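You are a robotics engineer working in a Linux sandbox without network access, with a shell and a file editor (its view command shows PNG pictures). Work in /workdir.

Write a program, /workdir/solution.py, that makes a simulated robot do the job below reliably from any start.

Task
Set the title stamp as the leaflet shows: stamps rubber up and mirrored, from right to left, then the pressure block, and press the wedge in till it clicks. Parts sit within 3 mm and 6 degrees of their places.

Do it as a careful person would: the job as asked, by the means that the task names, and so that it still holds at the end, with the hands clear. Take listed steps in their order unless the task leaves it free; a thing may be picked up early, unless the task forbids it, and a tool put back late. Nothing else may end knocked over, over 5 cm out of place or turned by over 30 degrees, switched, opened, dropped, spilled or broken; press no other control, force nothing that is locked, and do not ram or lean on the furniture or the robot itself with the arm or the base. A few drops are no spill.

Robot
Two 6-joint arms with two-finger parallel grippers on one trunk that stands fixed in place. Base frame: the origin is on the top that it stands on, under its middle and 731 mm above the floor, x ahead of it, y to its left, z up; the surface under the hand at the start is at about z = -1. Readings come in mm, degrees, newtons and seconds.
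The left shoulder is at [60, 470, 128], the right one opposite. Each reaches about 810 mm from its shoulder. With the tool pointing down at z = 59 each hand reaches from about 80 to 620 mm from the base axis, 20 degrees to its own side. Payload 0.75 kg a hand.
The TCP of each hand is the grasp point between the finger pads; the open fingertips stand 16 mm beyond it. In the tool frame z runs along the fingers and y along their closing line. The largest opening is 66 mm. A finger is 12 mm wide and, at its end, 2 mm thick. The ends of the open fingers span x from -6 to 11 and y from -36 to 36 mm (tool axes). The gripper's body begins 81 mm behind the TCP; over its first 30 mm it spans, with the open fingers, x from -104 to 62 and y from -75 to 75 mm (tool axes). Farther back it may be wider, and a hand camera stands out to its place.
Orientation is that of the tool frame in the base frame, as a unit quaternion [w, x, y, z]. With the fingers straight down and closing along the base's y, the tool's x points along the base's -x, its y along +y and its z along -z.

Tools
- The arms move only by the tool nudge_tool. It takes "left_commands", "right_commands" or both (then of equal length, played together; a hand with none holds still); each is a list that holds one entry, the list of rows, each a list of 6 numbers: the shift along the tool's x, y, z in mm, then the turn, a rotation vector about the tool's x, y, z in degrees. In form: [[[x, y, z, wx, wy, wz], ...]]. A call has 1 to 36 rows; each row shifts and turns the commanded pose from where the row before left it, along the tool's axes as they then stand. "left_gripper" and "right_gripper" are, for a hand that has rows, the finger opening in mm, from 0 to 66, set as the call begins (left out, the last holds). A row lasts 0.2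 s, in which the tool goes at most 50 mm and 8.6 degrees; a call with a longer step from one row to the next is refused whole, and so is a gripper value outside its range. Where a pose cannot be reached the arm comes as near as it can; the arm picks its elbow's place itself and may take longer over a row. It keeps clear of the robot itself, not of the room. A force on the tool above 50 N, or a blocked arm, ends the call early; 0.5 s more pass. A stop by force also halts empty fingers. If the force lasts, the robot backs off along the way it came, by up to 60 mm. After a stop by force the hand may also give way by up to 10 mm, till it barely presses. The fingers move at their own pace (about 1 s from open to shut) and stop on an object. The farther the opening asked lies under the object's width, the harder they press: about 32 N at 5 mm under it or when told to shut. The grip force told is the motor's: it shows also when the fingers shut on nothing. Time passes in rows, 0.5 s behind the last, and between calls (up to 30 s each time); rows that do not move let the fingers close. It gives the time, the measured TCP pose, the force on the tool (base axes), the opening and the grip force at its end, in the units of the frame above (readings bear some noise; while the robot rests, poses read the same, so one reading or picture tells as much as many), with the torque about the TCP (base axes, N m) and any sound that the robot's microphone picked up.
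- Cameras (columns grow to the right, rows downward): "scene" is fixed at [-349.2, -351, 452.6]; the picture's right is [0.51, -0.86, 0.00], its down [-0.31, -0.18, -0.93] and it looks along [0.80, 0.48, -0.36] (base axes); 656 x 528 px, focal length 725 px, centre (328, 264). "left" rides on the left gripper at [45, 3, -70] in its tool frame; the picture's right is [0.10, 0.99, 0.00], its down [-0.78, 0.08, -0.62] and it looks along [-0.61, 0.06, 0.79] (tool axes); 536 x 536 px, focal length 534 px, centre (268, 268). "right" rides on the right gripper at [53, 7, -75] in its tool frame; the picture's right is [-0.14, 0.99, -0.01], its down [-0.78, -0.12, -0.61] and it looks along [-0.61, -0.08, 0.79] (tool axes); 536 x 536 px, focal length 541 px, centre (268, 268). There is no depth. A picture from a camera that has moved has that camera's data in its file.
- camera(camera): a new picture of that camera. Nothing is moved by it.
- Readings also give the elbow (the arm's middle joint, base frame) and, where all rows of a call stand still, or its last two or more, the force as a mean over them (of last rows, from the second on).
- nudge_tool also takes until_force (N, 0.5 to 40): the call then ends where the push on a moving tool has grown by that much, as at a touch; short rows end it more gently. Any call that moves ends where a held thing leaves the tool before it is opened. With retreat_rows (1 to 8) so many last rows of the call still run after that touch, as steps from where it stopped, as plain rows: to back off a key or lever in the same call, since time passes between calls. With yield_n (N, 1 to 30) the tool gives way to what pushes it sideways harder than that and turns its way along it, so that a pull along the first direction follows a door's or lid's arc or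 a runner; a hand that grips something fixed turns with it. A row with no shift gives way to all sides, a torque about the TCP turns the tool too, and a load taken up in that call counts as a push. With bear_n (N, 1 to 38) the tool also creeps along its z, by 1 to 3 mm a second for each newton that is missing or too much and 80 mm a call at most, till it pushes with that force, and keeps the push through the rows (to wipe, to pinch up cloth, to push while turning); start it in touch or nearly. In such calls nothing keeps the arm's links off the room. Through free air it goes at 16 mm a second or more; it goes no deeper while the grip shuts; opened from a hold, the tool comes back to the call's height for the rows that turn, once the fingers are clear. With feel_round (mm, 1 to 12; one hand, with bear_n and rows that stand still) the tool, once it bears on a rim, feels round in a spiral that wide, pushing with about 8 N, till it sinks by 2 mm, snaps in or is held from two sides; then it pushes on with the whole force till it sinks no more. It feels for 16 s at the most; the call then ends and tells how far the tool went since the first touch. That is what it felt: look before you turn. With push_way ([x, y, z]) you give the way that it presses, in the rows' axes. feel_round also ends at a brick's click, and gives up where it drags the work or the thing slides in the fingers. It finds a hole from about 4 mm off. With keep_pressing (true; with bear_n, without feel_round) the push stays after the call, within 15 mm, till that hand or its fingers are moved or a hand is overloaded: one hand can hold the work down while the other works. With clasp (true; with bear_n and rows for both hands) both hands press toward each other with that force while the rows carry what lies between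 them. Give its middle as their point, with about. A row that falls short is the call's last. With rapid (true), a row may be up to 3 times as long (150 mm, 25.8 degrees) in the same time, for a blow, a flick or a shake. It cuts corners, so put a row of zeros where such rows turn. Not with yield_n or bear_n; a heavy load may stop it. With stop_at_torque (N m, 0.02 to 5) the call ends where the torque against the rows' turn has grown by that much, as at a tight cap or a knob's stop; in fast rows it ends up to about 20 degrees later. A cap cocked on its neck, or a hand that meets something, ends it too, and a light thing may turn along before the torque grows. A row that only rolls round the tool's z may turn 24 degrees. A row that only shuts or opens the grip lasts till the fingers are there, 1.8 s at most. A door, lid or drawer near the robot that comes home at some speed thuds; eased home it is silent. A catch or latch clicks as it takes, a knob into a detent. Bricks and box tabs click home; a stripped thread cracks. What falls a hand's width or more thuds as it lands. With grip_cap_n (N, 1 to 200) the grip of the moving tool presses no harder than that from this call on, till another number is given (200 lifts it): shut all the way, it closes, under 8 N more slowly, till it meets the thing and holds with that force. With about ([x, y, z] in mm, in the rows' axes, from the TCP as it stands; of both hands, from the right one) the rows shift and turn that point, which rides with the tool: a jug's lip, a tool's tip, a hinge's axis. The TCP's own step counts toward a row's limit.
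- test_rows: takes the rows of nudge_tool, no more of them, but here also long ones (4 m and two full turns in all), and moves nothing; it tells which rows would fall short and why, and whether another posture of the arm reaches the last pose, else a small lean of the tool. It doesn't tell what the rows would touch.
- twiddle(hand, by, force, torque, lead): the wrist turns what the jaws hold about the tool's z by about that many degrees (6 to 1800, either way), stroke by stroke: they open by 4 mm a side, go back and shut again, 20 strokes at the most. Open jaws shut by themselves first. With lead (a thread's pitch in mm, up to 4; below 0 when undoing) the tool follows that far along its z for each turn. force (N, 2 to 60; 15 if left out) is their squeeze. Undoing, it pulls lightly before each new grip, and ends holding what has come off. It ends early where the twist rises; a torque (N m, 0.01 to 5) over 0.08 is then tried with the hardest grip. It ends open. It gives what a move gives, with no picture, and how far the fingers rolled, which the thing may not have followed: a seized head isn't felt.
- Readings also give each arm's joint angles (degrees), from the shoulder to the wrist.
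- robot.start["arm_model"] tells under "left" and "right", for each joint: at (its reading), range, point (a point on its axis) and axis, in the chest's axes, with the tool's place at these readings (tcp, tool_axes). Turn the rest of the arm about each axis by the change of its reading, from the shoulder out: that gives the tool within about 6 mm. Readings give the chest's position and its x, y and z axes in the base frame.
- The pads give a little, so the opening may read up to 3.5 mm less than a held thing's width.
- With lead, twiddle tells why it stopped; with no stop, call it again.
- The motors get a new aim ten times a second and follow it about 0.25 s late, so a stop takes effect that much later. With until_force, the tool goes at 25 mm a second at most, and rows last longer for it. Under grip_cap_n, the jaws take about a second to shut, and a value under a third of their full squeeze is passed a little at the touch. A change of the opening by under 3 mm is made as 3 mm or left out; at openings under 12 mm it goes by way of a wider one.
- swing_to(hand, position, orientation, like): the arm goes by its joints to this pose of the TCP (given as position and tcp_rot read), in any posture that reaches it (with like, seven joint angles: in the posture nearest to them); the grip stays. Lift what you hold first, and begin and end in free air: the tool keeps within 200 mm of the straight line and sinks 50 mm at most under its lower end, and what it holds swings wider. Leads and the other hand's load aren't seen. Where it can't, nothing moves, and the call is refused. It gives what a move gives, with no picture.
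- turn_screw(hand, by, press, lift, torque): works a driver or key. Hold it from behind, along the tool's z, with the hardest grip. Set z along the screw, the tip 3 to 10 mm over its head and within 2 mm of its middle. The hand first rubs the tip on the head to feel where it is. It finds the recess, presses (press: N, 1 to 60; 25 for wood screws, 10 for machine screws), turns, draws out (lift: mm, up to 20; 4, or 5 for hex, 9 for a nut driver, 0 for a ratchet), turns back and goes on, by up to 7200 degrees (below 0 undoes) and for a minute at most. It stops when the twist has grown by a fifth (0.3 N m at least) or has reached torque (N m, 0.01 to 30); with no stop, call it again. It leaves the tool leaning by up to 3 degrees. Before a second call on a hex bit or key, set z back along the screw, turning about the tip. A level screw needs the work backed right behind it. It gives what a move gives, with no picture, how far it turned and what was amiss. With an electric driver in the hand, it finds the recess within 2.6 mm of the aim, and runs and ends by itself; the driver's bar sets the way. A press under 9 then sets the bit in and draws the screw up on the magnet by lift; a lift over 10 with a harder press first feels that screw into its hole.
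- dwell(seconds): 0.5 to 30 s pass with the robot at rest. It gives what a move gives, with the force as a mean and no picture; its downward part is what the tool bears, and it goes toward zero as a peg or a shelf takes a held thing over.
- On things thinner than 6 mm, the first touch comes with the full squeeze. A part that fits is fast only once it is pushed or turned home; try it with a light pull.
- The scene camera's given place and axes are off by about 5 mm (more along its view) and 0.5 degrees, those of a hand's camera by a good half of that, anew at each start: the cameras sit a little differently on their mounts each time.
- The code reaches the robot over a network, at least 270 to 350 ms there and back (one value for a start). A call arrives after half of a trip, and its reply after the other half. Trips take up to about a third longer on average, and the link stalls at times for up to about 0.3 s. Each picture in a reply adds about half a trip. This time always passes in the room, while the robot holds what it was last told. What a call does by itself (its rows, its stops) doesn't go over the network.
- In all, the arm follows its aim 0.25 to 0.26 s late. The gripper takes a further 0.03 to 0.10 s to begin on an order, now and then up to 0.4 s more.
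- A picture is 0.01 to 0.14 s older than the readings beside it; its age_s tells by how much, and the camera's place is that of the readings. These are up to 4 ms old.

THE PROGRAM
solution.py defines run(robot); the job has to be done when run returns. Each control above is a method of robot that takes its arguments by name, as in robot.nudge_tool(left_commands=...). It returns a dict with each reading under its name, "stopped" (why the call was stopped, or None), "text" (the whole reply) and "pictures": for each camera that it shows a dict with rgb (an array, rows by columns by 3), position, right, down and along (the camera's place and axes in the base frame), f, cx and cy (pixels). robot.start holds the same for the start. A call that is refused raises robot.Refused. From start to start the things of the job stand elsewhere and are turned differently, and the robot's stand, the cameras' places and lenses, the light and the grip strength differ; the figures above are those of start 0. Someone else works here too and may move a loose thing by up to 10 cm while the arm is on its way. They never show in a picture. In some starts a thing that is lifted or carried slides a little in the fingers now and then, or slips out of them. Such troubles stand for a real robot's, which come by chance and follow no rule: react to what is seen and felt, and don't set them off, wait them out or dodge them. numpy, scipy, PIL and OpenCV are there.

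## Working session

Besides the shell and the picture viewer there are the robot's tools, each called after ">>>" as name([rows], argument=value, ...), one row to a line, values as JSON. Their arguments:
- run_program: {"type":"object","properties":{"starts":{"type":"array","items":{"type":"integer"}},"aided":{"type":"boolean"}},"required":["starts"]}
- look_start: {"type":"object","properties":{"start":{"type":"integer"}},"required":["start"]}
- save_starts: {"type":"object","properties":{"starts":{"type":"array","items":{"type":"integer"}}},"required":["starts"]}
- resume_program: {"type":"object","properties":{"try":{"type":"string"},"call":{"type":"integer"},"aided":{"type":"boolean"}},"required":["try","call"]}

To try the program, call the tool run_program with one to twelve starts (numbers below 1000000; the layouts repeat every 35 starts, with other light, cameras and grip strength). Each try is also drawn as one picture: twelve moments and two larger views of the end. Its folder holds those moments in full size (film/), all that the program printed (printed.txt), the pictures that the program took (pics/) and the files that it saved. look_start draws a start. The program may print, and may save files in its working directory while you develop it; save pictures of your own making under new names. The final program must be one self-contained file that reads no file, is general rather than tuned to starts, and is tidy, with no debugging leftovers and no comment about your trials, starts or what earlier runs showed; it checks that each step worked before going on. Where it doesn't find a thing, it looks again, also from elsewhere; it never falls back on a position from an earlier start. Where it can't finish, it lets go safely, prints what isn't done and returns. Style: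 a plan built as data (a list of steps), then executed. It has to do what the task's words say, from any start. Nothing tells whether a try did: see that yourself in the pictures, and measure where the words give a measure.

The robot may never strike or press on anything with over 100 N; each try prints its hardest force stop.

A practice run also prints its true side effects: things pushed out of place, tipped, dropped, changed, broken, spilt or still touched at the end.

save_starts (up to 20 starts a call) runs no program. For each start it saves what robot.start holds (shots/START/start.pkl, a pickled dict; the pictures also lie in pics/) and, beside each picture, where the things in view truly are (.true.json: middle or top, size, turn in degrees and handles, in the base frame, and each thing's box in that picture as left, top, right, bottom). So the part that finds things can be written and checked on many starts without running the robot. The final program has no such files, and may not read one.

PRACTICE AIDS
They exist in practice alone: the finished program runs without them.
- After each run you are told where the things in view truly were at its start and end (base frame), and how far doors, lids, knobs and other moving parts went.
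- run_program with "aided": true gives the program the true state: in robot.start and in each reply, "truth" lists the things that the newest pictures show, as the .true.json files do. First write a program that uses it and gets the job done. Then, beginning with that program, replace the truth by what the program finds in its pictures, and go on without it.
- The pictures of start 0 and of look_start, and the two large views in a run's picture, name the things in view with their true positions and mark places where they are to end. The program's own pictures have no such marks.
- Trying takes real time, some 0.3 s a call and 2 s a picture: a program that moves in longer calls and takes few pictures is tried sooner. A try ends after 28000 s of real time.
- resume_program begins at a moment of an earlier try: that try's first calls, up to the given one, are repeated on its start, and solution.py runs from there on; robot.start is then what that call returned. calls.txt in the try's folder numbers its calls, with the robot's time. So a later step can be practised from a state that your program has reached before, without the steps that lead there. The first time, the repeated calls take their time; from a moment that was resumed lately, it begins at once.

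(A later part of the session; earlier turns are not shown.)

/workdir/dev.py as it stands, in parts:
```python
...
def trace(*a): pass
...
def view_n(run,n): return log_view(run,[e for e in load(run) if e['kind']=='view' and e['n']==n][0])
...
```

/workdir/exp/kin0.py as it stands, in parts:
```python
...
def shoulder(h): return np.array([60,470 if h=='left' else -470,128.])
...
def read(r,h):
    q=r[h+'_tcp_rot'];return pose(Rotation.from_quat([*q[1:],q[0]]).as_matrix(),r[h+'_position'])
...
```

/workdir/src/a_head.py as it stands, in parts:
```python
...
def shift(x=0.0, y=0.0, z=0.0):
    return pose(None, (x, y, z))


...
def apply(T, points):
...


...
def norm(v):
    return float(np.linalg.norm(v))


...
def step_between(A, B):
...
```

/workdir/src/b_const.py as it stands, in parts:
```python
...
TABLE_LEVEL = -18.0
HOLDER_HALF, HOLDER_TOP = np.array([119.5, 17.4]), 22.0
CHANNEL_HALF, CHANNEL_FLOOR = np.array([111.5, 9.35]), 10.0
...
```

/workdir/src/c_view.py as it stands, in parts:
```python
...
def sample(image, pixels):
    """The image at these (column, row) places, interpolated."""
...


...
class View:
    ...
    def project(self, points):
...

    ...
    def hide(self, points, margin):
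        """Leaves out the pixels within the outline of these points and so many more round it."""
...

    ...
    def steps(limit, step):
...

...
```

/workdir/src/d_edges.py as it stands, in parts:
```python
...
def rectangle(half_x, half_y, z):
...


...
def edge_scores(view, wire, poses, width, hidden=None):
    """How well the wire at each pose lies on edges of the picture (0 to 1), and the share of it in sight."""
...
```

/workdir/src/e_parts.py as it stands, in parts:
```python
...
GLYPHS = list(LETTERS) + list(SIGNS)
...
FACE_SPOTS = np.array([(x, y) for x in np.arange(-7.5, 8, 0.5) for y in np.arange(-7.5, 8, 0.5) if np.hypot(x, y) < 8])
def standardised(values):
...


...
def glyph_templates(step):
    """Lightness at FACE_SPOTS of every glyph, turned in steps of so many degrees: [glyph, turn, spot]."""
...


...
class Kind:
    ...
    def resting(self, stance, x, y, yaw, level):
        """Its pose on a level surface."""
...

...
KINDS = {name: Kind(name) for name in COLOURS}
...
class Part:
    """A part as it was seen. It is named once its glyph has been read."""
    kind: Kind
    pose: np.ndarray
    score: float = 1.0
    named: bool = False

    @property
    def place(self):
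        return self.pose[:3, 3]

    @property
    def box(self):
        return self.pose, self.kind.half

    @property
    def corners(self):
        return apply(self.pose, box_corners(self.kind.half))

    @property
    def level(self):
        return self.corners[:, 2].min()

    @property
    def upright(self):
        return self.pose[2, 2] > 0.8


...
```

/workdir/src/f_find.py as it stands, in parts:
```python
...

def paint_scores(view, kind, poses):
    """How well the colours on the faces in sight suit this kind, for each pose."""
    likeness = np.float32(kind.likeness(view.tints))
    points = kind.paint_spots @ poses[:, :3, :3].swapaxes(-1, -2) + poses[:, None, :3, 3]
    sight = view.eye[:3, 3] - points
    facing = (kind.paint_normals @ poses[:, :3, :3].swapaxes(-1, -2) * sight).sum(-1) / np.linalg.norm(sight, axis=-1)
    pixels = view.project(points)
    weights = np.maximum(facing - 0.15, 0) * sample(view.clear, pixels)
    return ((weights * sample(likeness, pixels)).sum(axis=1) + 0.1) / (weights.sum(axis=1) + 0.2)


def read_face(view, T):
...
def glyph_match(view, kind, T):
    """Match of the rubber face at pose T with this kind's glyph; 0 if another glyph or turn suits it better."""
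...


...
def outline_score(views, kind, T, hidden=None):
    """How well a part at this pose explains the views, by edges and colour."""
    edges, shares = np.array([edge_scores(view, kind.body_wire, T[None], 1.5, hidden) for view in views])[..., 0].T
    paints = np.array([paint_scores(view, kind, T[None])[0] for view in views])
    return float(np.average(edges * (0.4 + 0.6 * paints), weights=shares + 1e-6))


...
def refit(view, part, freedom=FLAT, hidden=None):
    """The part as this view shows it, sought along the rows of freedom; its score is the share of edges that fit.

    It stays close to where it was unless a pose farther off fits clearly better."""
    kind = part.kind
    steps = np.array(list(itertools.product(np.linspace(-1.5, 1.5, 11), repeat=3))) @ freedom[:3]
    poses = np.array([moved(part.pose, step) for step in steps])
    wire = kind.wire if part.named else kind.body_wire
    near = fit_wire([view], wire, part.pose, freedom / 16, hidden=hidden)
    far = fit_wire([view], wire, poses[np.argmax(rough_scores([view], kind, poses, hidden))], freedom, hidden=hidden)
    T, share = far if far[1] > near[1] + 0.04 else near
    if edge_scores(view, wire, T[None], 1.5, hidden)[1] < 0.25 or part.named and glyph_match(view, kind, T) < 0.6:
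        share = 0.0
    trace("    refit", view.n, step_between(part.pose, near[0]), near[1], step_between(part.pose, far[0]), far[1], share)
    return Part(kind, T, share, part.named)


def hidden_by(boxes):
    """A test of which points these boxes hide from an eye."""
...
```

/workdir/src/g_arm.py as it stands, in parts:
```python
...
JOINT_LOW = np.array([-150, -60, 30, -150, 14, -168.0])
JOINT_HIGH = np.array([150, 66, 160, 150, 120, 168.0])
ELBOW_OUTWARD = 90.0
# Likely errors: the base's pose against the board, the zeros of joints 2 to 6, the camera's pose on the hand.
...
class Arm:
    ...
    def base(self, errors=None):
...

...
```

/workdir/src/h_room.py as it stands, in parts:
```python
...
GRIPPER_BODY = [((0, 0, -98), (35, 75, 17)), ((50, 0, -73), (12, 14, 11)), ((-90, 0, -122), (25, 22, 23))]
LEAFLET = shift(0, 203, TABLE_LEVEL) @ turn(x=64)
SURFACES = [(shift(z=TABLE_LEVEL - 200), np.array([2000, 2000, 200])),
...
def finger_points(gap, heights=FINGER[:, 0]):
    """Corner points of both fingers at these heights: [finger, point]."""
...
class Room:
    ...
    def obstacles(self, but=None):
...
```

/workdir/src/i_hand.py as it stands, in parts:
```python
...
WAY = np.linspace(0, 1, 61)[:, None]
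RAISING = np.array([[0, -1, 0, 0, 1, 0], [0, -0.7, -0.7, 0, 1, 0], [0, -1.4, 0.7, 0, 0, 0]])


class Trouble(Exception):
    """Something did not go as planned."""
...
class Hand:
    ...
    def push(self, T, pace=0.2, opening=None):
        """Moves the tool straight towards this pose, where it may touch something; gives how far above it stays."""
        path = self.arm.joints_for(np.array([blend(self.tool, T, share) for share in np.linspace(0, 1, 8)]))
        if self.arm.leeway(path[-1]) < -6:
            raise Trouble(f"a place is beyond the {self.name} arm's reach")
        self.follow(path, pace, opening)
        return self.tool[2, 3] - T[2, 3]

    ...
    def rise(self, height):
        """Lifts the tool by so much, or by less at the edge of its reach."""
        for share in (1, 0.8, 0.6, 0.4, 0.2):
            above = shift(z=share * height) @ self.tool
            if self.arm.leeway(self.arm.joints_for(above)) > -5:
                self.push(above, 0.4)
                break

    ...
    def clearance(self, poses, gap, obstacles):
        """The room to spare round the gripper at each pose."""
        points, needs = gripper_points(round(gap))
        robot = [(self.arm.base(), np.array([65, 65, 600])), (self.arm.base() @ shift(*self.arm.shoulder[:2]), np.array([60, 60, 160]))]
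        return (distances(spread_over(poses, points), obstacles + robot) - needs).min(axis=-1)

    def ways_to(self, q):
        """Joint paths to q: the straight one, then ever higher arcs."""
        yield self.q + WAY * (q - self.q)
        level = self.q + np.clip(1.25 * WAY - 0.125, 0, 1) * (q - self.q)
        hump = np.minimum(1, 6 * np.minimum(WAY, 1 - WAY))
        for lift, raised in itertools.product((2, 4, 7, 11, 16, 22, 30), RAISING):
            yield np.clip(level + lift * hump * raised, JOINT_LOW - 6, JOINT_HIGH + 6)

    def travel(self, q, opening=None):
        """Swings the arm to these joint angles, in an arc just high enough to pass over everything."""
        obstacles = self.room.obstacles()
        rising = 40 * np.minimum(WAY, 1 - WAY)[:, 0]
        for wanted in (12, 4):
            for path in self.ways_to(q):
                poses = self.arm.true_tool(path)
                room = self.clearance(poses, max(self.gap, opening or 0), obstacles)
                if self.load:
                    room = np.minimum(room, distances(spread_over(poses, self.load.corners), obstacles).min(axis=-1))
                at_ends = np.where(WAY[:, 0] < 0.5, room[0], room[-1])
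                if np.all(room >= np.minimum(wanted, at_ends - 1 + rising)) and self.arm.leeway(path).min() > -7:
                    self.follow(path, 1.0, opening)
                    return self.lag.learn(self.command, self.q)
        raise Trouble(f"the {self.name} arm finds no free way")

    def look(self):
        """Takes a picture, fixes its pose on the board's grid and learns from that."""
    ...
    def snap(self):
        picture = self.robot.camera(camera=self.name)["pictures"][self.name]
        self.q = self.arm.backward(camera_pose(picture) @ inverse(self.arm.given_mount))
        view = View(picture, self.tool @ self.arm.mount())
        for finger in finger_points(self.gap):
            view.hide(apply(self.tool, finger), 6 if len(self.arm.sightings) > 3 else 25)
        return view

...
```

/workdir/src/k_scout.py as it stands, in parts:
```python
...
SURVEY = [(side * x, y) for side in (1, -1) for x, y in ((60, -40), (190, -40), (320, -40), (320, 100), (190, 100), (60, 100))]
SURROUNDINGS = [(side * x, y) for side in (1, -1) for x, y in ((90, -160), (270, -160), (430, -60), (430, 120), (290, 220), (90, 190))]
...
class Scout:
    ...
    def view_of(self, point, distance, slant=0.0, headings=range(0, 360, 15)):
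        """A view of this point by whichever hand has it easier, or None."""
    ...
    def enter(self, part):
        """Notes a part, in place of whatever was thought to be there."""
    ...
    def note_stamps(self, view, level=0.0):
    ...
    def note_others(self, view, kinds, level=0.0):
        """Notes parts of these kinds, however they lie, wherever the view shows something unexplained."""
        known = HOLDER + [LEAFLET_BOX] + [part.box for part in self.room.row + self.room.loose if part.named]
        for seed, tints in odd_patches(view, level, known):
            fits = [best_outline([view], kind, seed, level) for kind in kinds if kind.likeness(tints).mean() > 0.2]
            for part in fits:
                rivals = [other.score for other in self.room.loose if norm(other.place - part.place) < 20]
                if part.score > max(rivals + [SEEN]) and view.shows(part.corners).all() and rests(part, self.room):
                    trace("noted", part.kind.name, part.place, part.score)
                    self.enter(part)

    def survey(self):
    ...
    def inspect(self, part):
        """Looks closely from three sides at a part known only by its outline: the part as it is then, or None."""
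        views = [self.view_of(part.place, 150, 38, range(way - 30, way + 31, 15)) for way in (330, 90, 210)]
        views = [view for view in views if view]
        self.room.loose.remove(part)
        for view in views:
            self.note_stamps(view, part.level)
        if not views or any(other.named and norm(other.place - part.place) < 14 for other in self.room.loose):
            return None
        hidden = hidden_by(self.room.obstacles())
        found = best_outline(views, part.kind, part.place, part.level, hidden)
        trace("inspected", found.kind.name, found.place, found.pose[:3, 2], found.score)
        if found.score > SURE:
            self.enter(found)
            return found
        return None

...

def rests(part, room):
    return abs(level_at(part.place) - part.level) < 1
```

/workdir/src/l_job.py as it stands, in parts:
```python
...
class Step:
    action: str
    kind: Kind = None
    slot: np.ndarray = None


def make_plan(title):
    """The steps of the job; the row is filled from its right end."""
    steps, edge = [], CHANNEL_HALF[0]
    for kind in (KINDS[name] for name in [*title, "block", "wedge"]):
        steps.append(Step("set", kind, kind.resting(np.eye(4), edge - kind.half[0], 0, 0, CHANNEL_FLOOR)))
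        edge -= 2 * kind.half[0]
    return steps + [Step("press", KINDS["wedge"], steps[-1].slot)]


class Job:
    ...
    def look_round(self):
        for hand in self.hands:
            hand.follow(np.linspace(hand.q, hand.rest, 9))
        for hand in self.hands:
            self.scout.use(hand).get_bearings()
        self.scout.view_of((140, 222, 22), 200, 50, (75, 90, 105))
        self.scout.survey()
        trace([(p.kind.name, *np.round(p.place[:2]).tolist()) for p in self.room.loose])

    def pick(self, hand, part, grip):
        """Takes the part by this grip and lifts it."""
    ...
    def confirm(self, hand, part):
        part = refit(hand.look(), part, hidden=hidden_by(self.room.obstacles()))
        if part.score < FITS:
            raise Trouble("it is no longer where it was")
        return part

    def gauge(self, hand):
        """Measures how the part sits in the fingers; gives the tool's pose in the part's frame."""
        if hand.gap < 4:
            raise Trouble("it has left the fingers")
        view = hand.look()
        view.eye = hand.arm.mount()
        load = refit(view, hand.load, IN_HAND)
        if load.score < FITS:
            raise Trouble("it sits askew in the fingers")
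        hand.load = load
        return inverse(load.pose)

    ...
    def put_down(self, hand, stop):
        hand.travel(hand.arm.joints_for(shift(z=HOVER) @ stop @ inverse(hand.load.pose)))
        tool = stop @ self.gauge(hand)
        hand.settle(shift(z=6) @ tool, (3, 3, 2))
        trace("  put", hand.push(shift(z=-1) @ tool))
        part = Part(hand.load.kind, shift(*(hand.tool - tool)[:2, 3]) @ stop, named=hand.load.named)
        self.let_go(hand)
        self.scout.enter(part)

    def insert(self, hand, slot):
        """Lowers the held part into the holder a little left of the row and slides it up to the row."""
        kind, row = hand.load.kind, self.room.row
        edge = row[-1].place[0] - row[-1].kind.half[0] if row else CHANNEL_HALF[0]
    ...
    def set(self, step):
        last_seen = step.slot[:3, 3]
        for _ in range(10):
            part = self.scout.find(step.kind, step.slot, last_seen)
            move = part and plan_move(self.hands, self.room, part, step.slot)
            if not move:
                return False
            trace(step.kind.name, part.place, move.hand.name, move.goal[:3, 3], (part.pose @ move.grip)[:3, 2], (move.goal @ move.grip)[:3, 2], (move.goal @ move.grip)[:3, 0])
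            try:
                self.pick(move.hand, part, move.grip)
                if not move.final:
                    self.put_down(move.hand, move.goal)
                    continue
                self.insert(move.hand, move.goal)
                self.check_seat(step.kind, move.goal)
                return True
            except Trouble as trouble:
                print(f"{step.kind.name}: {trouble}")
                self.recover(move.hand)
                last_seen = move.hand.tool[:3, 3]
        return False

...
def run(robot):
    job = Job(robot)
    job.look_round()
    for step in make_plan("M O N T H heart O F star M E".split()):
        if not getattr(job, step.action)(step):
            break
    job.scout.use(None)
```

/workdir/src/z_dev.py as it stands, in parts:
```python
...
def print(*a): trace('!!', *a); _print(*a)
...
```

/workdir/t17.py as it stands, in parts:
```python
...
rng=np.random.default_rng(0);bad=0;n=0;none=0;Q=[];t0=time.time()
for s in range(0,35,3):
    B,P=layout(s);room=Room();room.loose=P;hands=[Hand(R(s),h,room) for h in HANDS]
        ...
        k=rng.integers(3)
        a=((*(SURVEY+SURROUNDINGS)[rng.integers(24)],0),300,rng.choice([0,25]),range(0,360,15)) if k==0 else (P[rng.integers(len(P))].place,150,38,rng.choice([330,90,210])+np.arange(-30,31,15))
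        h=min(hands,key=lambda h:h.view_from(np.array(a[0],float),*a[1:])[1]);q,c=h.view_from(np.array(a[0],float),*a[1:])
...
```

View /workdir/view/a.png

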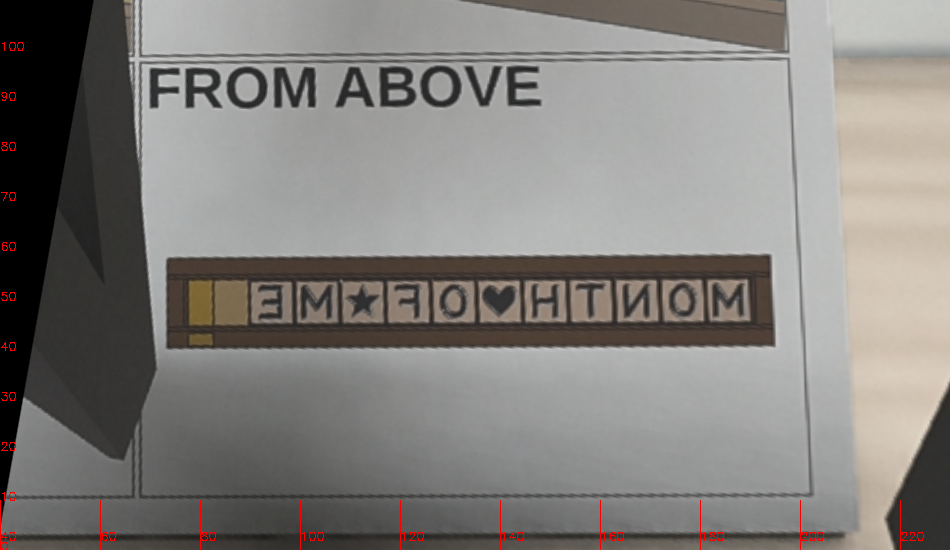

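```bash
cd /workdir; python3 - <<'E'
s=open('/workdir/src/f_find.py').read()
s=s.replace('''    if edge_scores(view, wire, T[None], 1.5, hidden)[1] < 0.25 or part.named and glyph_match(view, kind, T) < 0.6:
        share = 0.0
    trace("    refit", view.n, step_between(part.pose, near[0]), near[1], step_between(part.pose, far[0]), far[1], share)
''','''    trace("    refit", view.n, kind.name, step_between(part.pose, T), near[1], far[1], "seen", edge_scores(view, wire, T[None], 1.5, hidden)[1][0], "paint", paint_scores(view, kind, T[None], hidden)[0], "glyph", glyph_match(view, kind, T) if part.named else "-")
    if edge_scores(view, wire, T[None], 1.5, hidden)[1] < 0.2 or paint_scores(view, kind, T[None], hidden) < 0.2:
        share = 0.0
''')
s=s.replace("def paint_scores(view, kind, poses):","def paint_scores(view, kind, poses, hidden=None):")
s=s.replace('''sample(view.clear, pixels)
    return ((weights''','''sample(view.clear, pixels)
    if hidden is not None:
        weights *= ~hidden(view.eye[:3, 3], points)
    return ((weights''')
s=s.replace("paint_scores(view, kind, T[None])[0] for view in views","paint_scores(view, kind, T[None], hidden)[0] for view in views")
s+='''
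def read_leaflet(view):
    """The stamps' names from right to left in the leaflet's drawing of the holder from above, or None."""
    sheet = np.stack(np.meshgrid(np.arange(-220, 220, 0.4), np.arange(0, 300, 0.4), [0.0]), axis=-1)[:, :, 0]
    pixels = np.float32(view.project(apply(LEAFLET, sheet)))
    light = sample(view.light, pixels)
    dark = (light < 0.6 * cv2.morphologyEx(light, cv2.MORPH_CLOSE, np.ones((65, 5)))) & (sample(view.clear, pixels) > 0)
    for outline in cv2.findContours(np.uint8(dark), cv2.RETR_LIST, cv2.CHAIN_APPROX_NONE)[0]:
        short, long = sorted(cv2.minAreaRect(outline)[1])
        if short < 25 or not 5.5 < long / short < 8:
            continue
        corners = rectangle(*HOLDER_HALF, 0)[:, :2]
        drawn = outline[np.argmax(outline[:, 0] @ np.sign(corners).T, axis=0)]
        warp = cv2.getPerspectiveTransform(np.float32(corners), np.float32(drawn))
        nudges = np.array(list(itertools.product(np.arange(-2, 2.1, 0.5), repeat=2)))
        spots = np.vstack([size * FACE_SPOTS + nudges[:, None] for size in (0.92, 1.0)])
        matches = []
        for x in np.arange(CHANNEL_HALF[0] - 9, 24 - CHANNEL_HALF[0], -18):
            where = cv2.perspectiveTransform(spots + [x, 0], warp)
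            matches.append((glyph_templates(90)[:, 0] @ standardised(sample(light, where)).T).max(axis=1))
        trace("leaflet", drawn[0] * 0.4 - [220, 0], np.max(matches, axis=1), np.diff(np.sort(matches, axis=1))[:, -1])
        if np.max(matches, axis=1).min() > 0.6:
            return [GLYPHS[index] for index in np.argmax(matches, axis=1)]
    return None

'''
open('/workdir/src/f_find.py','w').write(s)
s=open('/workdir/src/i_hand.py').read()
s=s.replace("finger_points(self.gap):\n            view.hide(apply(self.tool, finger), 6 if","finger_points(self.gap + bool(self.load)):\n            view.hide(apply(self.tool, finger), 5 if")
s=s.replace("JOINT_LOW - 6, JOINT_HIGH + 6","JOINT_LOW - SLACK, JOINT_HIGH + SLACK").replace(".min() > -7:",".min() >= -SLACK:").replace("(path[-1]) < -6:","(path[-1]) < -SLACK:").replace("(above)) > -5:","(above)) > -SLACK:")
open('/workdir/src/i_hand.py','w').write(s)
s=open('/workdir/src/g_arm.py').read()
s=s.replace("[150, 66, 160, 150, 120, 168.0])\n","[150, 63, 160, 150, 119, 168.0])\nSLACK = 6.0\n")
open('/workdir/src/g_arm.py','w').write(s)
E
sed -i 's/(P\[rng.integers(len(P))\].place,150/(np.array([rng.uniform(-400,400)*rng.random(),rng.uniform(-130,180),10]),150/; s/range(0,35,3)/range(0,35,1)/' t17.py; python3 t17.py | tail -22; python3 -c "
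import dev
from dev import *
dev.trace=print
print(read_leaflet(view_n('runs/012_start3',21)))"
```

```text
9 left [-86.21  -4.78 102.3   -5.51  94.26 -25.05] [-80.26  40.65  59.39   0.    79.96 -49.26] [-168.41 -218.81  189.27] [  66.51 -124.13   55.96]
11 left [-75.7   33.54  72.54  -4.43  85.11 159.11] [-72.63  32.94  71.18  -0.    75.88  71.37] [-76.81 -95.51  48.66] [-45.08 -48.07  56.42]
13 right [  90.97  -26.19  125.75  -26.42   50.63 -134.54] [ 69.39  20.3   94.38   0.    65.31 -92.61] [  89.72 -164.15  208.38] [ 25.18 -59.5   55.76]
17 left [-77.08  41.21  56.61 -13.11  82.59 -87.34] [ -96.77  -11.46  106.64  -12.46   80.79 -107.2 ] [   3.04 -112.27   69.19] [-254.83 -216.67  202.23]
17 right [ 77.89 -18.47 115.61  -8.17  92.99 -38.81] [  72.16   25.22   65.09    0.     89.68 -104.84] [ 189.83 -154.    189.64] [-34.89 -31.77 162.74]
22 left [-96.54 -13.96 109.34  12.16  89.27  68.81] [-70.4   27.78  80.12  -0.    72.1   35.6 ] [-263.47 -100.21  200.74] [-53.78   1.22  63.7 ]
25 right [75.89 29.99 76.81  0.   73.2  -7.11] [ 86.   -24.95 119.55  11.57  91.36  62.67] [   8.26 -133.71   57.52] [ 289.6  -245.03  192.34]
2100 7 0 0.020072979927062987 [-121.8   -56.05   32.06  -38.59   43.52 -165.79] [ 97.15  54.69 147.88  38.81 125.   165.85]
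[[-175.0, 175.0], [-104.0, 70.0], [0.0, 0.0], [2.0, 178.0], [-175.0, 175.0], [-105.0, 126.0], [-175.0, 175.0]]
leaflet [[194.8  41.2]] [0.96 0.95 0.95 0.96 0.95 0.97 0.94 0.94 0.96 0.95 0.94] [0.33 0.53 0.19 0.36 0.18 0.36 0.51 0.18 0.3  0.36 0.19]
['M', 'O', 'N', 'T', 'H', 'heart', 'O', 'F', 'star', 'M', 'E']
```

```bash
cd /workdir; python3 - <<'E'
s=open('/workdir/src/i_hand.py').read()
a=s.index("    def ways_to(");b=s.index("    def travel(")
s=s[:a]+'''    def ways_to(self, q):
        """Joint paths to q: the straight one, then ever higher arcs, then ever wider detours."""
        yield self.q + WAY * (q - self.q)
        level = self.q + np.clip(1.25 * WAY - 0.125, 0, 1) * (q - self.q)
        hump = np.minimum(1, 6 * np.minimum(WAY, 1 - WAY))
        for detour in DETOURS:
            yield np.clip(level + hump * detour, JOINT_LOW - SLACK, JOINT_HIGH + SLACK)

'''+s[b:]
s=s.replace("RAISING = np.array([[0, -1, 0, 0, 1, 0], [0, -0.7, -0.7, 0, 1, 0], [0, -1.4, 0.7, 0, 0, 0]])\n",
"""DETOURS = np.vstack([np.outer((2, 4, 7, 11, 16, 22), (0, -1, 0, 0, 1, 0)),
                     np.random.default_rng(0).normal(0, np.outer(np.linspace(0.3, 1.5, 200), (12, 12, 12, 9, 15, 70)))])
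""")
s=s.replace("robot = [(self.arm.base(), np.array([65, 65, 600])), (self.arm.base() @ shift(*self.arm.shoulder[:2]), np.array([60, 60, 160]))]",
"robot = [(self.arm.base() @ shift(*foot), half) for foot, half in ROBOT_BODY]")
open('/workdir/src/i_hand.py','w').write(s)
s=open('/workdir/src/h_room.py').read()
s=s.replace("LEAFLET = shift","""# The trunk's foot, the trunk and the arms' feet, in the base frame.
ROBOT_BODY = [((0, 0), (60, 60, 110)), ((-45, 0), (70, 40, 600)), ((60, 470), (60, 60, 160)), ((60, -470), (60, 60, 160))]
LEAFLET = shift""",1)
open('/workdir/src/h_room.py','w').write(s)

s=open('/workdir/src/e_parts.py').read()
s=s.replace("    named: bool = False\n","    named: bool = False\n    guessed: bool = False\n").replace("It is named once its glyph has been read.","It is named once its glyph has been read, and guessed till seen from close by.")
open('/workdir/src/e_parts.py','w').write(s)

s=open('/workdir/src/k_scout.py').read()
s=s.replace('''part.score)
                    self.enter(part)''','''part.score)
                    part.guessed = True
                    self.enter(part)''')
s=s.replace("""by its outline: the part as it is then, or None.""","""by its outline, and keeps or drops it.""")
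s=s.replace("< 14 for other in self.room.loose):\n            return None\n","< 14 for other in self.room.loose):\n            return\n")
a=s.index("            return found\n");b=s.index("def rests")
s=s[:a]+'''
    def recall(self, kind):
        """The known parts of this kind, each made sure of."""
        while guesses := [part for part in self.room.loose if part.kind is kind and part.guessed]:
            self.inspect(guesses[0])
        return [part for part in self.room.loose if part.kind is kind]

    def scan(self, place, kinds=(), slant=0.0):
        """Notes the stamps that stand round this place, and parts of these kinds however they lie."""
        view = self.view_of(np.r_[place[:2], 0], 300, slant)
        for level in (0.0, TABLE_LEVEL) if view else ():
            self.note_stamps(view, level)
            self.note_others(view, kinds, level)

    def find(self, kind, count, near):
        """The parts of this kind; till so many are known, it searches outward from a place."""
        places = [near] + sorted(SURVEY + SURROUNDINGS, key=lambda place: norm(place - near[:2]))
        for slant, place in itertools.product((0, 25), places):
            if len(self.recall(kind)) < count:
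                self.scan(place, [kind], slant)
        return self.recall(kind)

    def read_title(self):
        for x, distance in ((135, 220), (135, 300), (60, 260), (0, 330), (-135, 330)):
            for headings in ((90,), range(45, 136, 15)):
                view = self.view_of(apply(LEAFLET, (x, 50, 0)), distance, 50, headings)
                title = view and read_leaflet(view)
                if title:
                    return title
        raise Trouble("the leaflet cannot be read")


'''+s[b:]
open('/workdir/src/k_scout.py','w').write(s)

s=open('/workdir/src/l_job.py').read()
s=s.replace("        self.scout.view_of((140, 222, 22), 200, 50, (75, 90, 105))\n        self.scout.survey()\n","        title = self.scout.read_title()\n        self.scout.survey()\n")
s=s.replace("for p in self.room.loose])\n\n    def pick","for p in self.room.loose], title)\n        return title\n\n    def pick")
s=s.replace("    job.look_round()\n","").replace('make_plan("M O N T H heart O F star M E".split())','make_plan(job.look_round())')
s=s.replace("    slot: np.ndarray = None\n","    slot: np.ndarray = None\n    loose: int = 0\n")
s=s.replace('''    for kind in (KINDS[name] for name in [*title, "block", "wedge"]):
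        steps.append(Step("set", kind, kind.resting(np.eye(4), edge - kind.half[0], 0, 0, CHANNEL_FLOOR)))
''','''    kinds = [KINDS[name] for name in [*title, "block", "wedge"]]
    for index, kind in enumerate(kinds):
        slot = kind.resting(np.eye(4), edge - kind.half[0], 0, 0, CHANNEL_FLOOR)
        steps.append(Step("set", kind, slot, kinds[index:].count(kind)))
''')
s=s.replace('''            part = self.scout.find(step.kind, step.slot, last_seen)
''','''            parts = self.scout.find(step.kind, step.loose, last_seen)
            part = min(parts, key=lambda part: norm(part.place - last_seen), default=None)
''')
s=s.replace('''                    self.put_down(move.hand, move.goal)
''','''                    self.put_down(move.hand, move.goal)
                    last_seen = move.goal[:3, 3]
''')
s=s.replace('''        self.scout.enter(part)

    def insert''','''        self.scout.enter(part)
        if part.kind.is_stamp and not part.named:
            part.guessed = True

    def insert''')
s=s.replace('''        part = refit(hand.look(), part, hidden=hidden_by(self.room.obstacles()))
''','''        view = hand.look()
        part = refit(view, part, hidden=hidden_by(self.room.obstacles()))
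''')
open('/workdir/src/l_job.py','w').write(s)
E
python3 t17.py | tail -8; ./build.sh
cat > rep.py <<'E'
"""summary of runs: python3 rep.py 013"""
import sys,glob,re,pickle,numpy as np
for r in sorted(glob.glob(f'runs/{sys.argv[1]}_start*'),key=lambda r:int(r.split('start')[1])):
    T=open(r+'/trace.txt').read().split('\n')
    P=[l for l in T if l.startswith('  press')]
    print(r[5:],'|',' ; '.join(l[:110] for l in T if l.startswith(('CALL','inspected')) and 'inspected block' not in l and 'inspected wedge' not in l),'|',P[-1][8:] if P else '')
E
```

```text
2100 0 0 0.020837151209513346 [-117.32  -56.05   32.06  -38.86   43.52 -165.79] [100.83  54.76 147.88  38.4  123.91 165.99]
[[-175.0, 175.0], [-104.0, 70.0], [0.0, 0.0], [2.0, 178.0], [-175.0, 175.0], [-105.0, 126.0], [-175.0, 175.0]]
1559 solution.py
```

>>> run_program(starts=[3,5,6,7,8,14], aided=true)

```text
start 3: the program ran to its end; ended at 946 s after 435 calls; force stops 0; side effects: none; picture: runs/013_start3/film.png
truly, at the start (base frame, mm): letter stamp middle [300.0, 221.0, 24.0], turned 139.0 degrees; letter stamp middle [222.0, -253.0, 24.0], turned 50.0 degrees; letter stamp middle [178.0, 143.0, 24.0], turned -173.0 degrees; letter stamp middle [355.0, -316.0, 24.0], turned 163.0 degrees; letter stamp middle [274.0, 296.0, 24.0], turned -91.0 degrees; heart stamp middle [188.0, -110.0, 24.0], turned 36.0 degrees; letter stamp middle [332.0, 139.0, 24.0], turned 61.0 degrees; letter stamp middle [272.0, -307.0, 24.0], turned 177.0 degrees; star stamp middle [438.0, 42.0, 24.0], turned -35.0 degrees; letter stamp middle [294.0, -180.0, 24.0], turned -176.0 degrees; letter stamp middle [158.0, 215.0, 24.0], turned 104.0 degrees; pressure block middle [375.0, -8.0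, 23.0], turned 151.0 degrees; locking wedge middle [422.0, -59.0, 15.0], turned 163.0 degrees; spare peg middle [344.0, -245.0, 24.0], turned -98.0 degrees; stamp holder middle [278.0, -10.0, 21.0], turned -85.0 degrees; setting board middle [308.0, -7.0, 5.0], turned -85.0 degrees
truly, at the end (base frame, mm): letter stamp middle [274.0, 49.0, 34.0], turned -85.0 degrees; letter stamp middle [286.0, -94.0, 34.0], turned 95.0 degrees; letter stamp middle [284.0, -76.0, 34.0], turned -85.0 degrees; letter stamp middle [283.0, -58.0, 34.0], turned -85.0 degrees; letter stamp middle [282.0, -40.0, 34.0], turned -85.0 degrees; heart stamp middle [280.0, -23.0, 34.0], turned -85.0 degrees; letter stamp middle [279.0, -5.0, 34.0], turned 95.0 degrees; letter stamp middle [277.0, 13.0, 34.0], turned -85.0 degrees; star stamp middle [275.0, 31.0, 34.0], turned -85.0 degrees; letter stamp middle [287.0, -112.0, 34.0], turned -85.0 degrees; letter stamp middle [272.0, 67.0, 34.0], turned -85.0 degrees; pressure block middle [271.0, 83.0, 33.0], turned 95.0 degrees; locking wedge middle [270.0, 96.0, 37.0], turned 95.0 degrees; spare peg middle [228.0, 287.0, 24.0], turned -93.0 degrees; spare peg middle [344.0, -245.0, 24.0], turned -98.0 degrees; pink baby t-shirt middle [356.0, -551.0, 14.0], its own corners (two of the hem, then the upper outer ends) [[406.0, -574.0, -7.0], [349.0, -609.0, -7.0], [311.0, -584.0, -7.0], [429.0, -477.0, -7.0]], the middle of its top edge [328.0, -561.0, 22.0], 28% lying open
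E: it does not sit right
cpu 63 calls 435

start 5: the program ran to its end; ended at 869 s after 413 calls; force stops 0; side effects: none; picture: runs/013_start5/film.png
truly, at the start (base frame, mm): letter stamp middle [216.0, 228.0, 24.0], turned -174.0 degrees; letter stamp middle [198.0, -260.0, 24.0], turned -171.0 degrees; letter stamp middle [145.0, 92.0, 24.0], turned -72.0 degrees; letter stamp middle [353.0, -355.0, 24.0], turned 85.0 degrees; letter stamp middle [170.0, 277.0, 24.0], turned -119.0 degrees; heart stamp middle [190.0, -155.0, 24.0], turned 91.0 degrees; letter stamp middle [250.0, 159.0, 24.0], turned -162.0 degrees; letter stamp middle [255.0, -277.0, 24.0], turned -77.0 degrees; star stamp middle [347.0, 37.0, 24.0], turned 54.0 degrees; letter stamp middle [302.0, -192.0, 24.0], turned -165.0 degrees; letter stamp middle [151.0, 221.0, 24.0], turned 131.0 degrees; pressure block middle [398.0, 10.0, 22.0], turned 51.0 degrees; locking wedge middle [388.0, -47.0, 14.0], turned 134.0 degrees; spare peg middle [314.0, -232.0, 24.0], turned -91.0 degrees; title stamp leaflet middle [514.0, 64.0, 124.0], turned -78.0 degrees; stamp holder middle [220.0, -6.0, 20.0], turned -78.0 degrees
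truly, at the end (base frame, mm): letter stamp middle [208.0, 51.0, 34.0], turned -78.0 degrees; letter stamp middle [237.0, -90.0, 34.0], turned -78.0 degrees; letter stamp middle [234.0, -72.0, 34.0], turned 102.0 degrees; letter stamp middle [230.0, -54.0, 34.0], turned -78.0 degrees; letter stamp middle [227.0, -37.0, 34.0], turned -78.0 degrees; heart stamp middle [222.0, -19.0, 34.0], turned -78.0 degrees; letter stamp middle [219.0, -1.0, 34.0], turned 102.0 degrees; letter stamp middle [215.0, 16.0, 34.0], turned -78.0 degrees; star stamp middle [211.0, 34.0, 34.0], turned -78.0 degrees; letter stamp middle [241.0, -107.0, 34.0], turned -78.0 degrees; letter stamp middle [204.0, 69.0, 34.0], turned -78.0 degrees; pressure block middle [201.0, 84.0, 32.0], turned 102.0 degrees; locking wedge middle [198.0, 97.0, 36.0], turned 102.0 degrees; spare peg middle [133.0, 282.0, 24.0], turned -86.0 degrees; spare peg middle [314.0, -232.0, 24.0], turned -91.0 degrees; pink baby t-shirt middle [364.0, -534.0, 14.0], its own corners (two of the hem, then the upper outer ends) [[416.0, -550.0, -7.0], [364.0, -593.0, -7.0], [324.0, -572.0, -8.0], [427.0, -452.0, -8.0]], the middle of its top edge [337.0, -547.0, 21.0], 28% lying open
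T: it does not sit right
cpu 54 calls 413

start 6: the program ran to its end; ended at 1228 s after 601 calls; force stops 0; side effects: none; picture: runs/013_start6/film.png
truly, at the start (base frame, mm): letter stamp middle [350.0, 236.0, 25.0], turned 28.0 degrees; letter stamp middle [277.0, -249.0, 25.0], turned -108.0 degrees; letter stamp middle [257.0, 137.0, 25.0], turned -57.0 degrees; letter stamp middle [349.0, -309.0, 25.0], turned -23.0 degrees; letter stamp middle [353.0, 318.0, 25.0], turned 173.0 degrees; heart stamp middle [233.0, -209.0, 25.0], turned -128.0 degrees; letter stamp middle [353.0, 201.0, 25.0], turned 126.0 degrees; letter stamp middle [210.0, -269.0, 25.0], turned 10.0 degrees; star stamp middle [385.0, 46.0, 25.0], turned 176.0 degrees; letter stamp middle [317.0, -194.0, 25.0], turned -27.0 degrees; letter stamp middle [281.0, 264.0, 25.0], turned -37.0 degrees; pressure block middle [448.0, 20.0, 23.0], turned 105.0 degrees; locking wedge middle [452.0, -169.0, 15.0], turned 24.0 degrees; spare peg middle [354.0, -221.0, 25.0], turned -102.0 degrees; stamp holder middle [305.0, 18.0, 21.0], turned -89.0 degrees; setting board middle [335.0, 19.0, 6.0], turned -89.0 degrees
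truly, at the end (base frame, mm): letter stamp middle [304.0, 77.0, 35.0], turned -89.0 degrees; letter stamp middle [306.0, -67.0, 35.0], turned -89.0 degrees; letter stamp middle [308.0, -49.0, 40.0], turned -89.0 degrees; letter stamp middle [306.0, -31.0, 35.0], turned -89.0 degrees; letter stamp middle [306.0, -13.0, 35.0], turned 91.0 degrees; heart stamp middle [306.0, 5.0, 35.0], turned -89.0 degrees; letter stamp middle [305.0, 23.0, 35.0], turned 91.0 degrees; letter stamp middle [305.0, 41.0, 35.0], turned -89.0 degrees; star stamp middle [305.0, 59.0, 35.0], turned -89.0 degrees; letter stamp middle [307.0, -85.0, 35.0], turned -89.0 degrees; letter stamp middle [304.0, 95.0, 35.0], turned -89.0 degrees; pressure block middle [304.0, 112.0, 33.0], turned 91.0 degrees; locking wedge middle [304.0, 124.0, 38.0], turned -89.0 degrees; spare peg middle [275.0, 318.0, 25.0], turned -97.0 degrees; pink baby t-shirt middle [346.0, -527.0, 15.0], its own corners (two of the hem, then the upper outer ends) [[394.0, -553.0, -6.0], [334.0, -585.0, -6.0], [299.0, -557.0, -7.0], [423.0, -459.0, -7.0]], the middle of its top edge [317.0, -535.0, 22.0], 28% lying open; spare peg middle [354.0, -221.0, 25.0], turned -102.0 degrees
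T: it does not sit right
T: it does not sit right
T: it is no longer where it was
T: the right hand is held up on its way down
T: the right hand is held up on its way down
T: a place is beyond the right arm's reach
T: it does not sit right
F: the right hand is held up on its way down
F: the right hand is held up on its way down
F: the right hand is held up on its way down
F: it does not go into the holder
wedge: it does not go into the holder
wedge: it does not sit right
cpu 81 calls 601

start 7: the program crashed; ended at 92 s after 39 calls; force stops 0; side effects: none; picture: runs/013_start7/film.png
truly, at the start (base frame, mm): letter stamp middle [385.0, 228.0, 28.0], turned -36.0 degrees; letter stamp middle [161.0, -234.0, 28.0], turned -175.0 degrees; letter stamp middle [236.0, 162.0, 28.0], turned -31.0 degrees; letter stamp middle [348.0, -289.0, 28.0], turned -122.0 degrees; letter stamp middle [386.0, 321.0, 28.0], turned -42.0 degrees; heart stamp middle [194.0, -191.0, 28.0], turned -6.0 degrees; letter stamp middle [400.0, 114.0, 28.0], turned -61.0 degrees; letter stamp middle [260.0, -345.0, 28.0], turned 102.0 degrees; star stamp middle [441.0, 51.0, 28.0], turned 35.0 degrees; letter stamp middle [354.0, -131.0, 28.0], turned 6.0 degrees; letter stamp middle [297.0, 236.0, 28.0], turned 115.0 degrees; pressure block middle [457.0, -48.0, 26.0], turned -131.0 degrees; locking wedge middle [424.0, -85.0, 18.0], turned 54.0 degrees; stamp holder middle [308.0, -3.0, 24.0], turned -97.0 degrees; spare peg middle [324.0, -246.0, 28.0], turned -110.0 degrees; spare peg middle [319.0, 298.0, 28.0], turned -105.0 degrees
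truly, at the end (base frame, mm): letter stamp middle [385.0, 228.0, 28.0], turned -36.0 degrees; letter stamp middle [161.0, -234.0, 28.0], turned -175.0 degrees; letter stamp middle [236.0, 162.0, 28.0], turned -31.0 degrees; letter stamp middle [348.0, -289.0, 28.0], turned -122.0 degrees; heart stamp middle [194.0, -191.0, 28.0], turned -6.0 degrees; letter stamp middle [400.0, 114.0, 28.0], turned -61.0 degrees; letter stamp middle [260.0, -345.0, 28.0], turned 102.0 degrees; star stamp middle [441.0, 51.0, 28.0], turned 35.0 degrees; letter stamp middle [354.0, -131.0, 28.0], turned 6.0 degrees; letter stamp middle [297.0, 236.0, 28.0], turned 115.0 degrees; pressure block middle [457.0, -48.0, 26.0], turned -131.0 degrees; locking wedge middle [424.0, -85.0, 18.0], turned 54.0 degrees; stamp holder middle [308.0, -3.0, 24.0], turned -97.0 degrees; setting board middle [337.0, -6.0, 9.0], turned -97.0 degrees; spare peg middle [319.0, 298.0, 28.0], turned -105.0 degrees; spare peg middle [324.0, -246.0, 28.0], turned -110.0 degrees
cpu 5 calls 39
Traceback (most recent call last):
  File "solution.py", line 1555, in run
    try: _run(rec)
         ~~~~^^^^^
  File "solution.py", line 1520, in run
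    for step in make_plan(job.look_round()):
                          ~~~~~~~~~~~~~~^^
  File "solution.py", line 1361, in look_round
    title = self.scout.read_title()
  File "solution.py", line 1314, in read_title
    raise Trouble("the leaflet cannot be read")
<run_path>.Trouble: the leaflet cannot be read

start 8: the program ran to its end; ended at 916 s after 439 calls; force stops 0; side effects: none; picture: runs/013_start8/film.png
truly, at the start (base frame, mm): letter stamp middle [363.0, 341.0, 30.0], turned 172.0 degrees; letter stamp middle [234.0, -156.0, 30.0], turned -17.0 degrees; letter stamp middle [230.0, 282.0, 30.0], turned 33.0 degrees; letter stamp middle [300.0, -168.0, 30.0], turned 14.0 degrees; letter stamp middle [422.0, 414.0, 30.0], turned 143.0 degrees; heart stamp middle [171.0, -18.0, 30.0], turned -167.0 degrees; letter stamp middle [363.0, 286.0, 30.0], turned -139.0 degrees; letter stamp middle [184.0, -204.0, 30.0], turned -98.0 degrees; star stamp middle [408.0, 243.0, 30.0], turned -66.0 degrees; letter stamp middle [351.0, -24.0, 30.0], turned -168.0 degrees; letter stamp middle [297.0, 390.0, 30.0], turned -147.0 degrees; pressure block middle [461.0, 113.0, 28.0], turned -92.0 degrees; locking wedge middle [400.0, 56.0, 20.0], turned -143.0 degrees; spare peg middle [311.0, -121.0, 30.0], turned -111.0 degrees; stamp holder middle [300.0, 123.0, 26.0], turned -98.0 degrees; spare peg middle [318.0, 424.0, 30.0], turned -106.0 degrees
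truly, at the end (base frame, mm): letter stamp middle [309.0, 181.0, 40.0], turned -98.0 degrees; letter stamp middle [289.0, 39.0, 40.0], turned 82.0 degrees; letter stamp middle [291.0, 57.0, 40.0], turned -98.0 degrees; letter stamp middle [294.0, 74.0, 40.0], turned -98.0 degrees; letter stamp middle [297.0, 92.0, 40.0], turned 82.0 degrees; heart stamp middle [299.0, 110.0, 40.0], turned -98.0 degrees; letter stamp middle [302.0, 128.0, 40.0], turned -98.0 degrees; letter stamp middle [304.0, 146.0, 40.0], turned -98.0 degrees; star stamp middle [307.0, 164.0, 40.0], turned -98.0 degrees; letter stamp middle [286.0, 21.0, 40.0], turned -98.0 degrees; letter stamp middle [311.0, 199.0, 40.0], turned -98.0 degrees; pressure block middle [314.0, 215.0, 38.0], turned 82.0 degrees; locking wedge middle [316.0, 228.0, 41.0], turned 82.0 degrees; pink baby t-shirt middle [255.0, -422.0, 19.0], its own corners (two of the hem, then the upper outer ends) [[298.0, -455.0, -1.0], [234.0, -477.0, -1.0], [203.0, -444.0, -2.0], [342.0, -367.0, -2.0]], the middle of its top edge [225.0, -425.0, 27.0], 28% lying open; spare peg middle [318.0, 424.0, 30.0], turned -106.0 degrees; stamp holder middle [301.0, 123.0, 26.0], turned -98.0 degrees
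F: it does not sit right
E: it does not sit right
cpu 63 calls 439

start 14: the program ran to its end; ended at 1565 s after 689 calls; force stops 0; side effects: none; picture: runs/013_start14/film.png
truly, at the start (base frame, mm): letter stamp middle [343.0, 274.0, 28.0], turned -161.0 degrees; letter stamp middle [253.0, -239.0, 28.0], turned 58.0 degrees; letter stamp middle [308.0, 209.0, 28.0], turned 64.0 degrees; letter stamp middle [398.0, -378.0, 4.0], turned 11.0 degrees; letter stamp middle [409.0, 318.0, 28.0], turned 175.0 degrees; heart stamp middle [258.0, -169.0, 28.0], turned 13.0 degrees; letter stamp middle [390.0, 109.0, 28.0], turned 56.0 degrees; letter stamp middle [242.0, -331.0, 28.0], turned 169.0 degrees; star stamp middle [463.0, 77.0, 28.0], turned -132.0 degrees; letter stamp middle [366.0, -139.0, 28.0], turned 84.0 degrees; letter stamp middle [256.0, 259.0, 28.0], turned 61.0 degrees; pressure block middle [450.0, -35.0, 26.0], turned -175.0 degrees; locking wedge middle [454.0, -127.0, 18.0], turned -164.0 degrees; spare peg middle [362.0, -211.0, 28.0], turned -100.0 degrees; stamp holder middle [304.0, 26.0, 24.0], turned -87.0 degrees; setting board middle [333.0, 28.0, 9.0], turned -87.0 degrees
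truly, at the end (base frame, mm): letter stamp middle [300.0, 85.0, 38.0], turned -86.0 degrees; letter stamp middle [303.0, 31.0, 38.0], turned -86.0 degrees; letter stamp middle [308.0, -41.0, 38.0], turned -86.0 degrees; letter stamp middle [306.0, -23.0, 38.0], turned -86.0 degrees; letter stamp middle [305.0, -5.0, 38.0], turned 94.0 degrees; heart stamp middle [304.0, 13.0, 38.0], turned -86.0 degrees; letter stamp middle [309.0, -58.0, 38.0], turned 94.0 degrees; letter stamp middle [302.0, 49.0, 38.0], turned -86.0 degrees; star stamp middle [301.0, 67.0, 38.0], turned -86.0 degrees; letter stamp middle [310.0, -76.0, 38.0], turned -86.0 degrees; letter stamp middle [299.0, 103.0, 38.0], turned -86.0 degrees; pressure block middle [298.0, 120.0, 36.0], turned 94.0 degrees; locking wedge middle [372.0, 119.0, 18.0], turned 56.0 degrees; spare peg middle [261.0, 324.0, 28.0], turned -95.0 degrees; pink baby t-shirt middle [367.0, -516.0, 18.0], its own corners (two of the hem, then the upper outer ends) [[416.0, -541.0, -3.0], [358.0, -575.0, -3.0], [321.0, -549.0, -4.0], [442.0, -442.0, -4.0]], the middle of its top edge [339.0, -526.0, 25.0], 28% lying open; spare peg middle [362.0, -211.0, 28.0], turned -100.0 degrees
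F: it is no longer where it was
E: it does not sit right
wedge: the left arm stopped: stopped in row 7 (left hand): the held thing left the tool; the commanded pose is now the measured one
wedge: it is no longer where it was
wedge: the left hand is held up on its way down
wedge: it sits askew in the fingers
wedge: the left arm stopped: stopped in row 5 (left hand): the held thing left the tool; the commanded pose is now the measured one
wedge: the left arm stopped: stopped in row 7 (left hand): the held thing left the tool; the commanded pose is now the measured one
wedge: it sits askew in the fingers
cpu 142 calls 689
```

```bash
cd /workdir; python3 rep.py 013
```

```text
013_start3 |  | 12.50 [ 4.03 -0.06 -0.76] [-0.1 -3.8 17.8]
013_start5 | CALL 411 None ['heard: snap'] | 5.00 [ 1.73  0.64 -2.32] [ 1.1 -1.8  8.5]
013_start6 |  | 7.50 [ 4.01 -0.27 -0.74] [-3.1  0.9 15.9]
013_start7 |  | 
013_start8 | CALL 437 None ['heard: snap'] | 5.00 [ 0.11  1.01 -2.08] [-3.  5. 15.]
013_start14 | inspected T [409.18  70.8   -9.  ] [0.99 0.14 0.  ] 0.47 ; CALL 485 stopped in row 7 (left hand): the held thing left the tool; the commanded pose is now the measured on ; CALL 596 stopped in row 5 (left hand): the held thing left the tool; the commanded pose is now the measured on ; CALL 616 stopped in row 7 (left hand): the held thing left the tool; the commanded pose is now the measured on | 
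```

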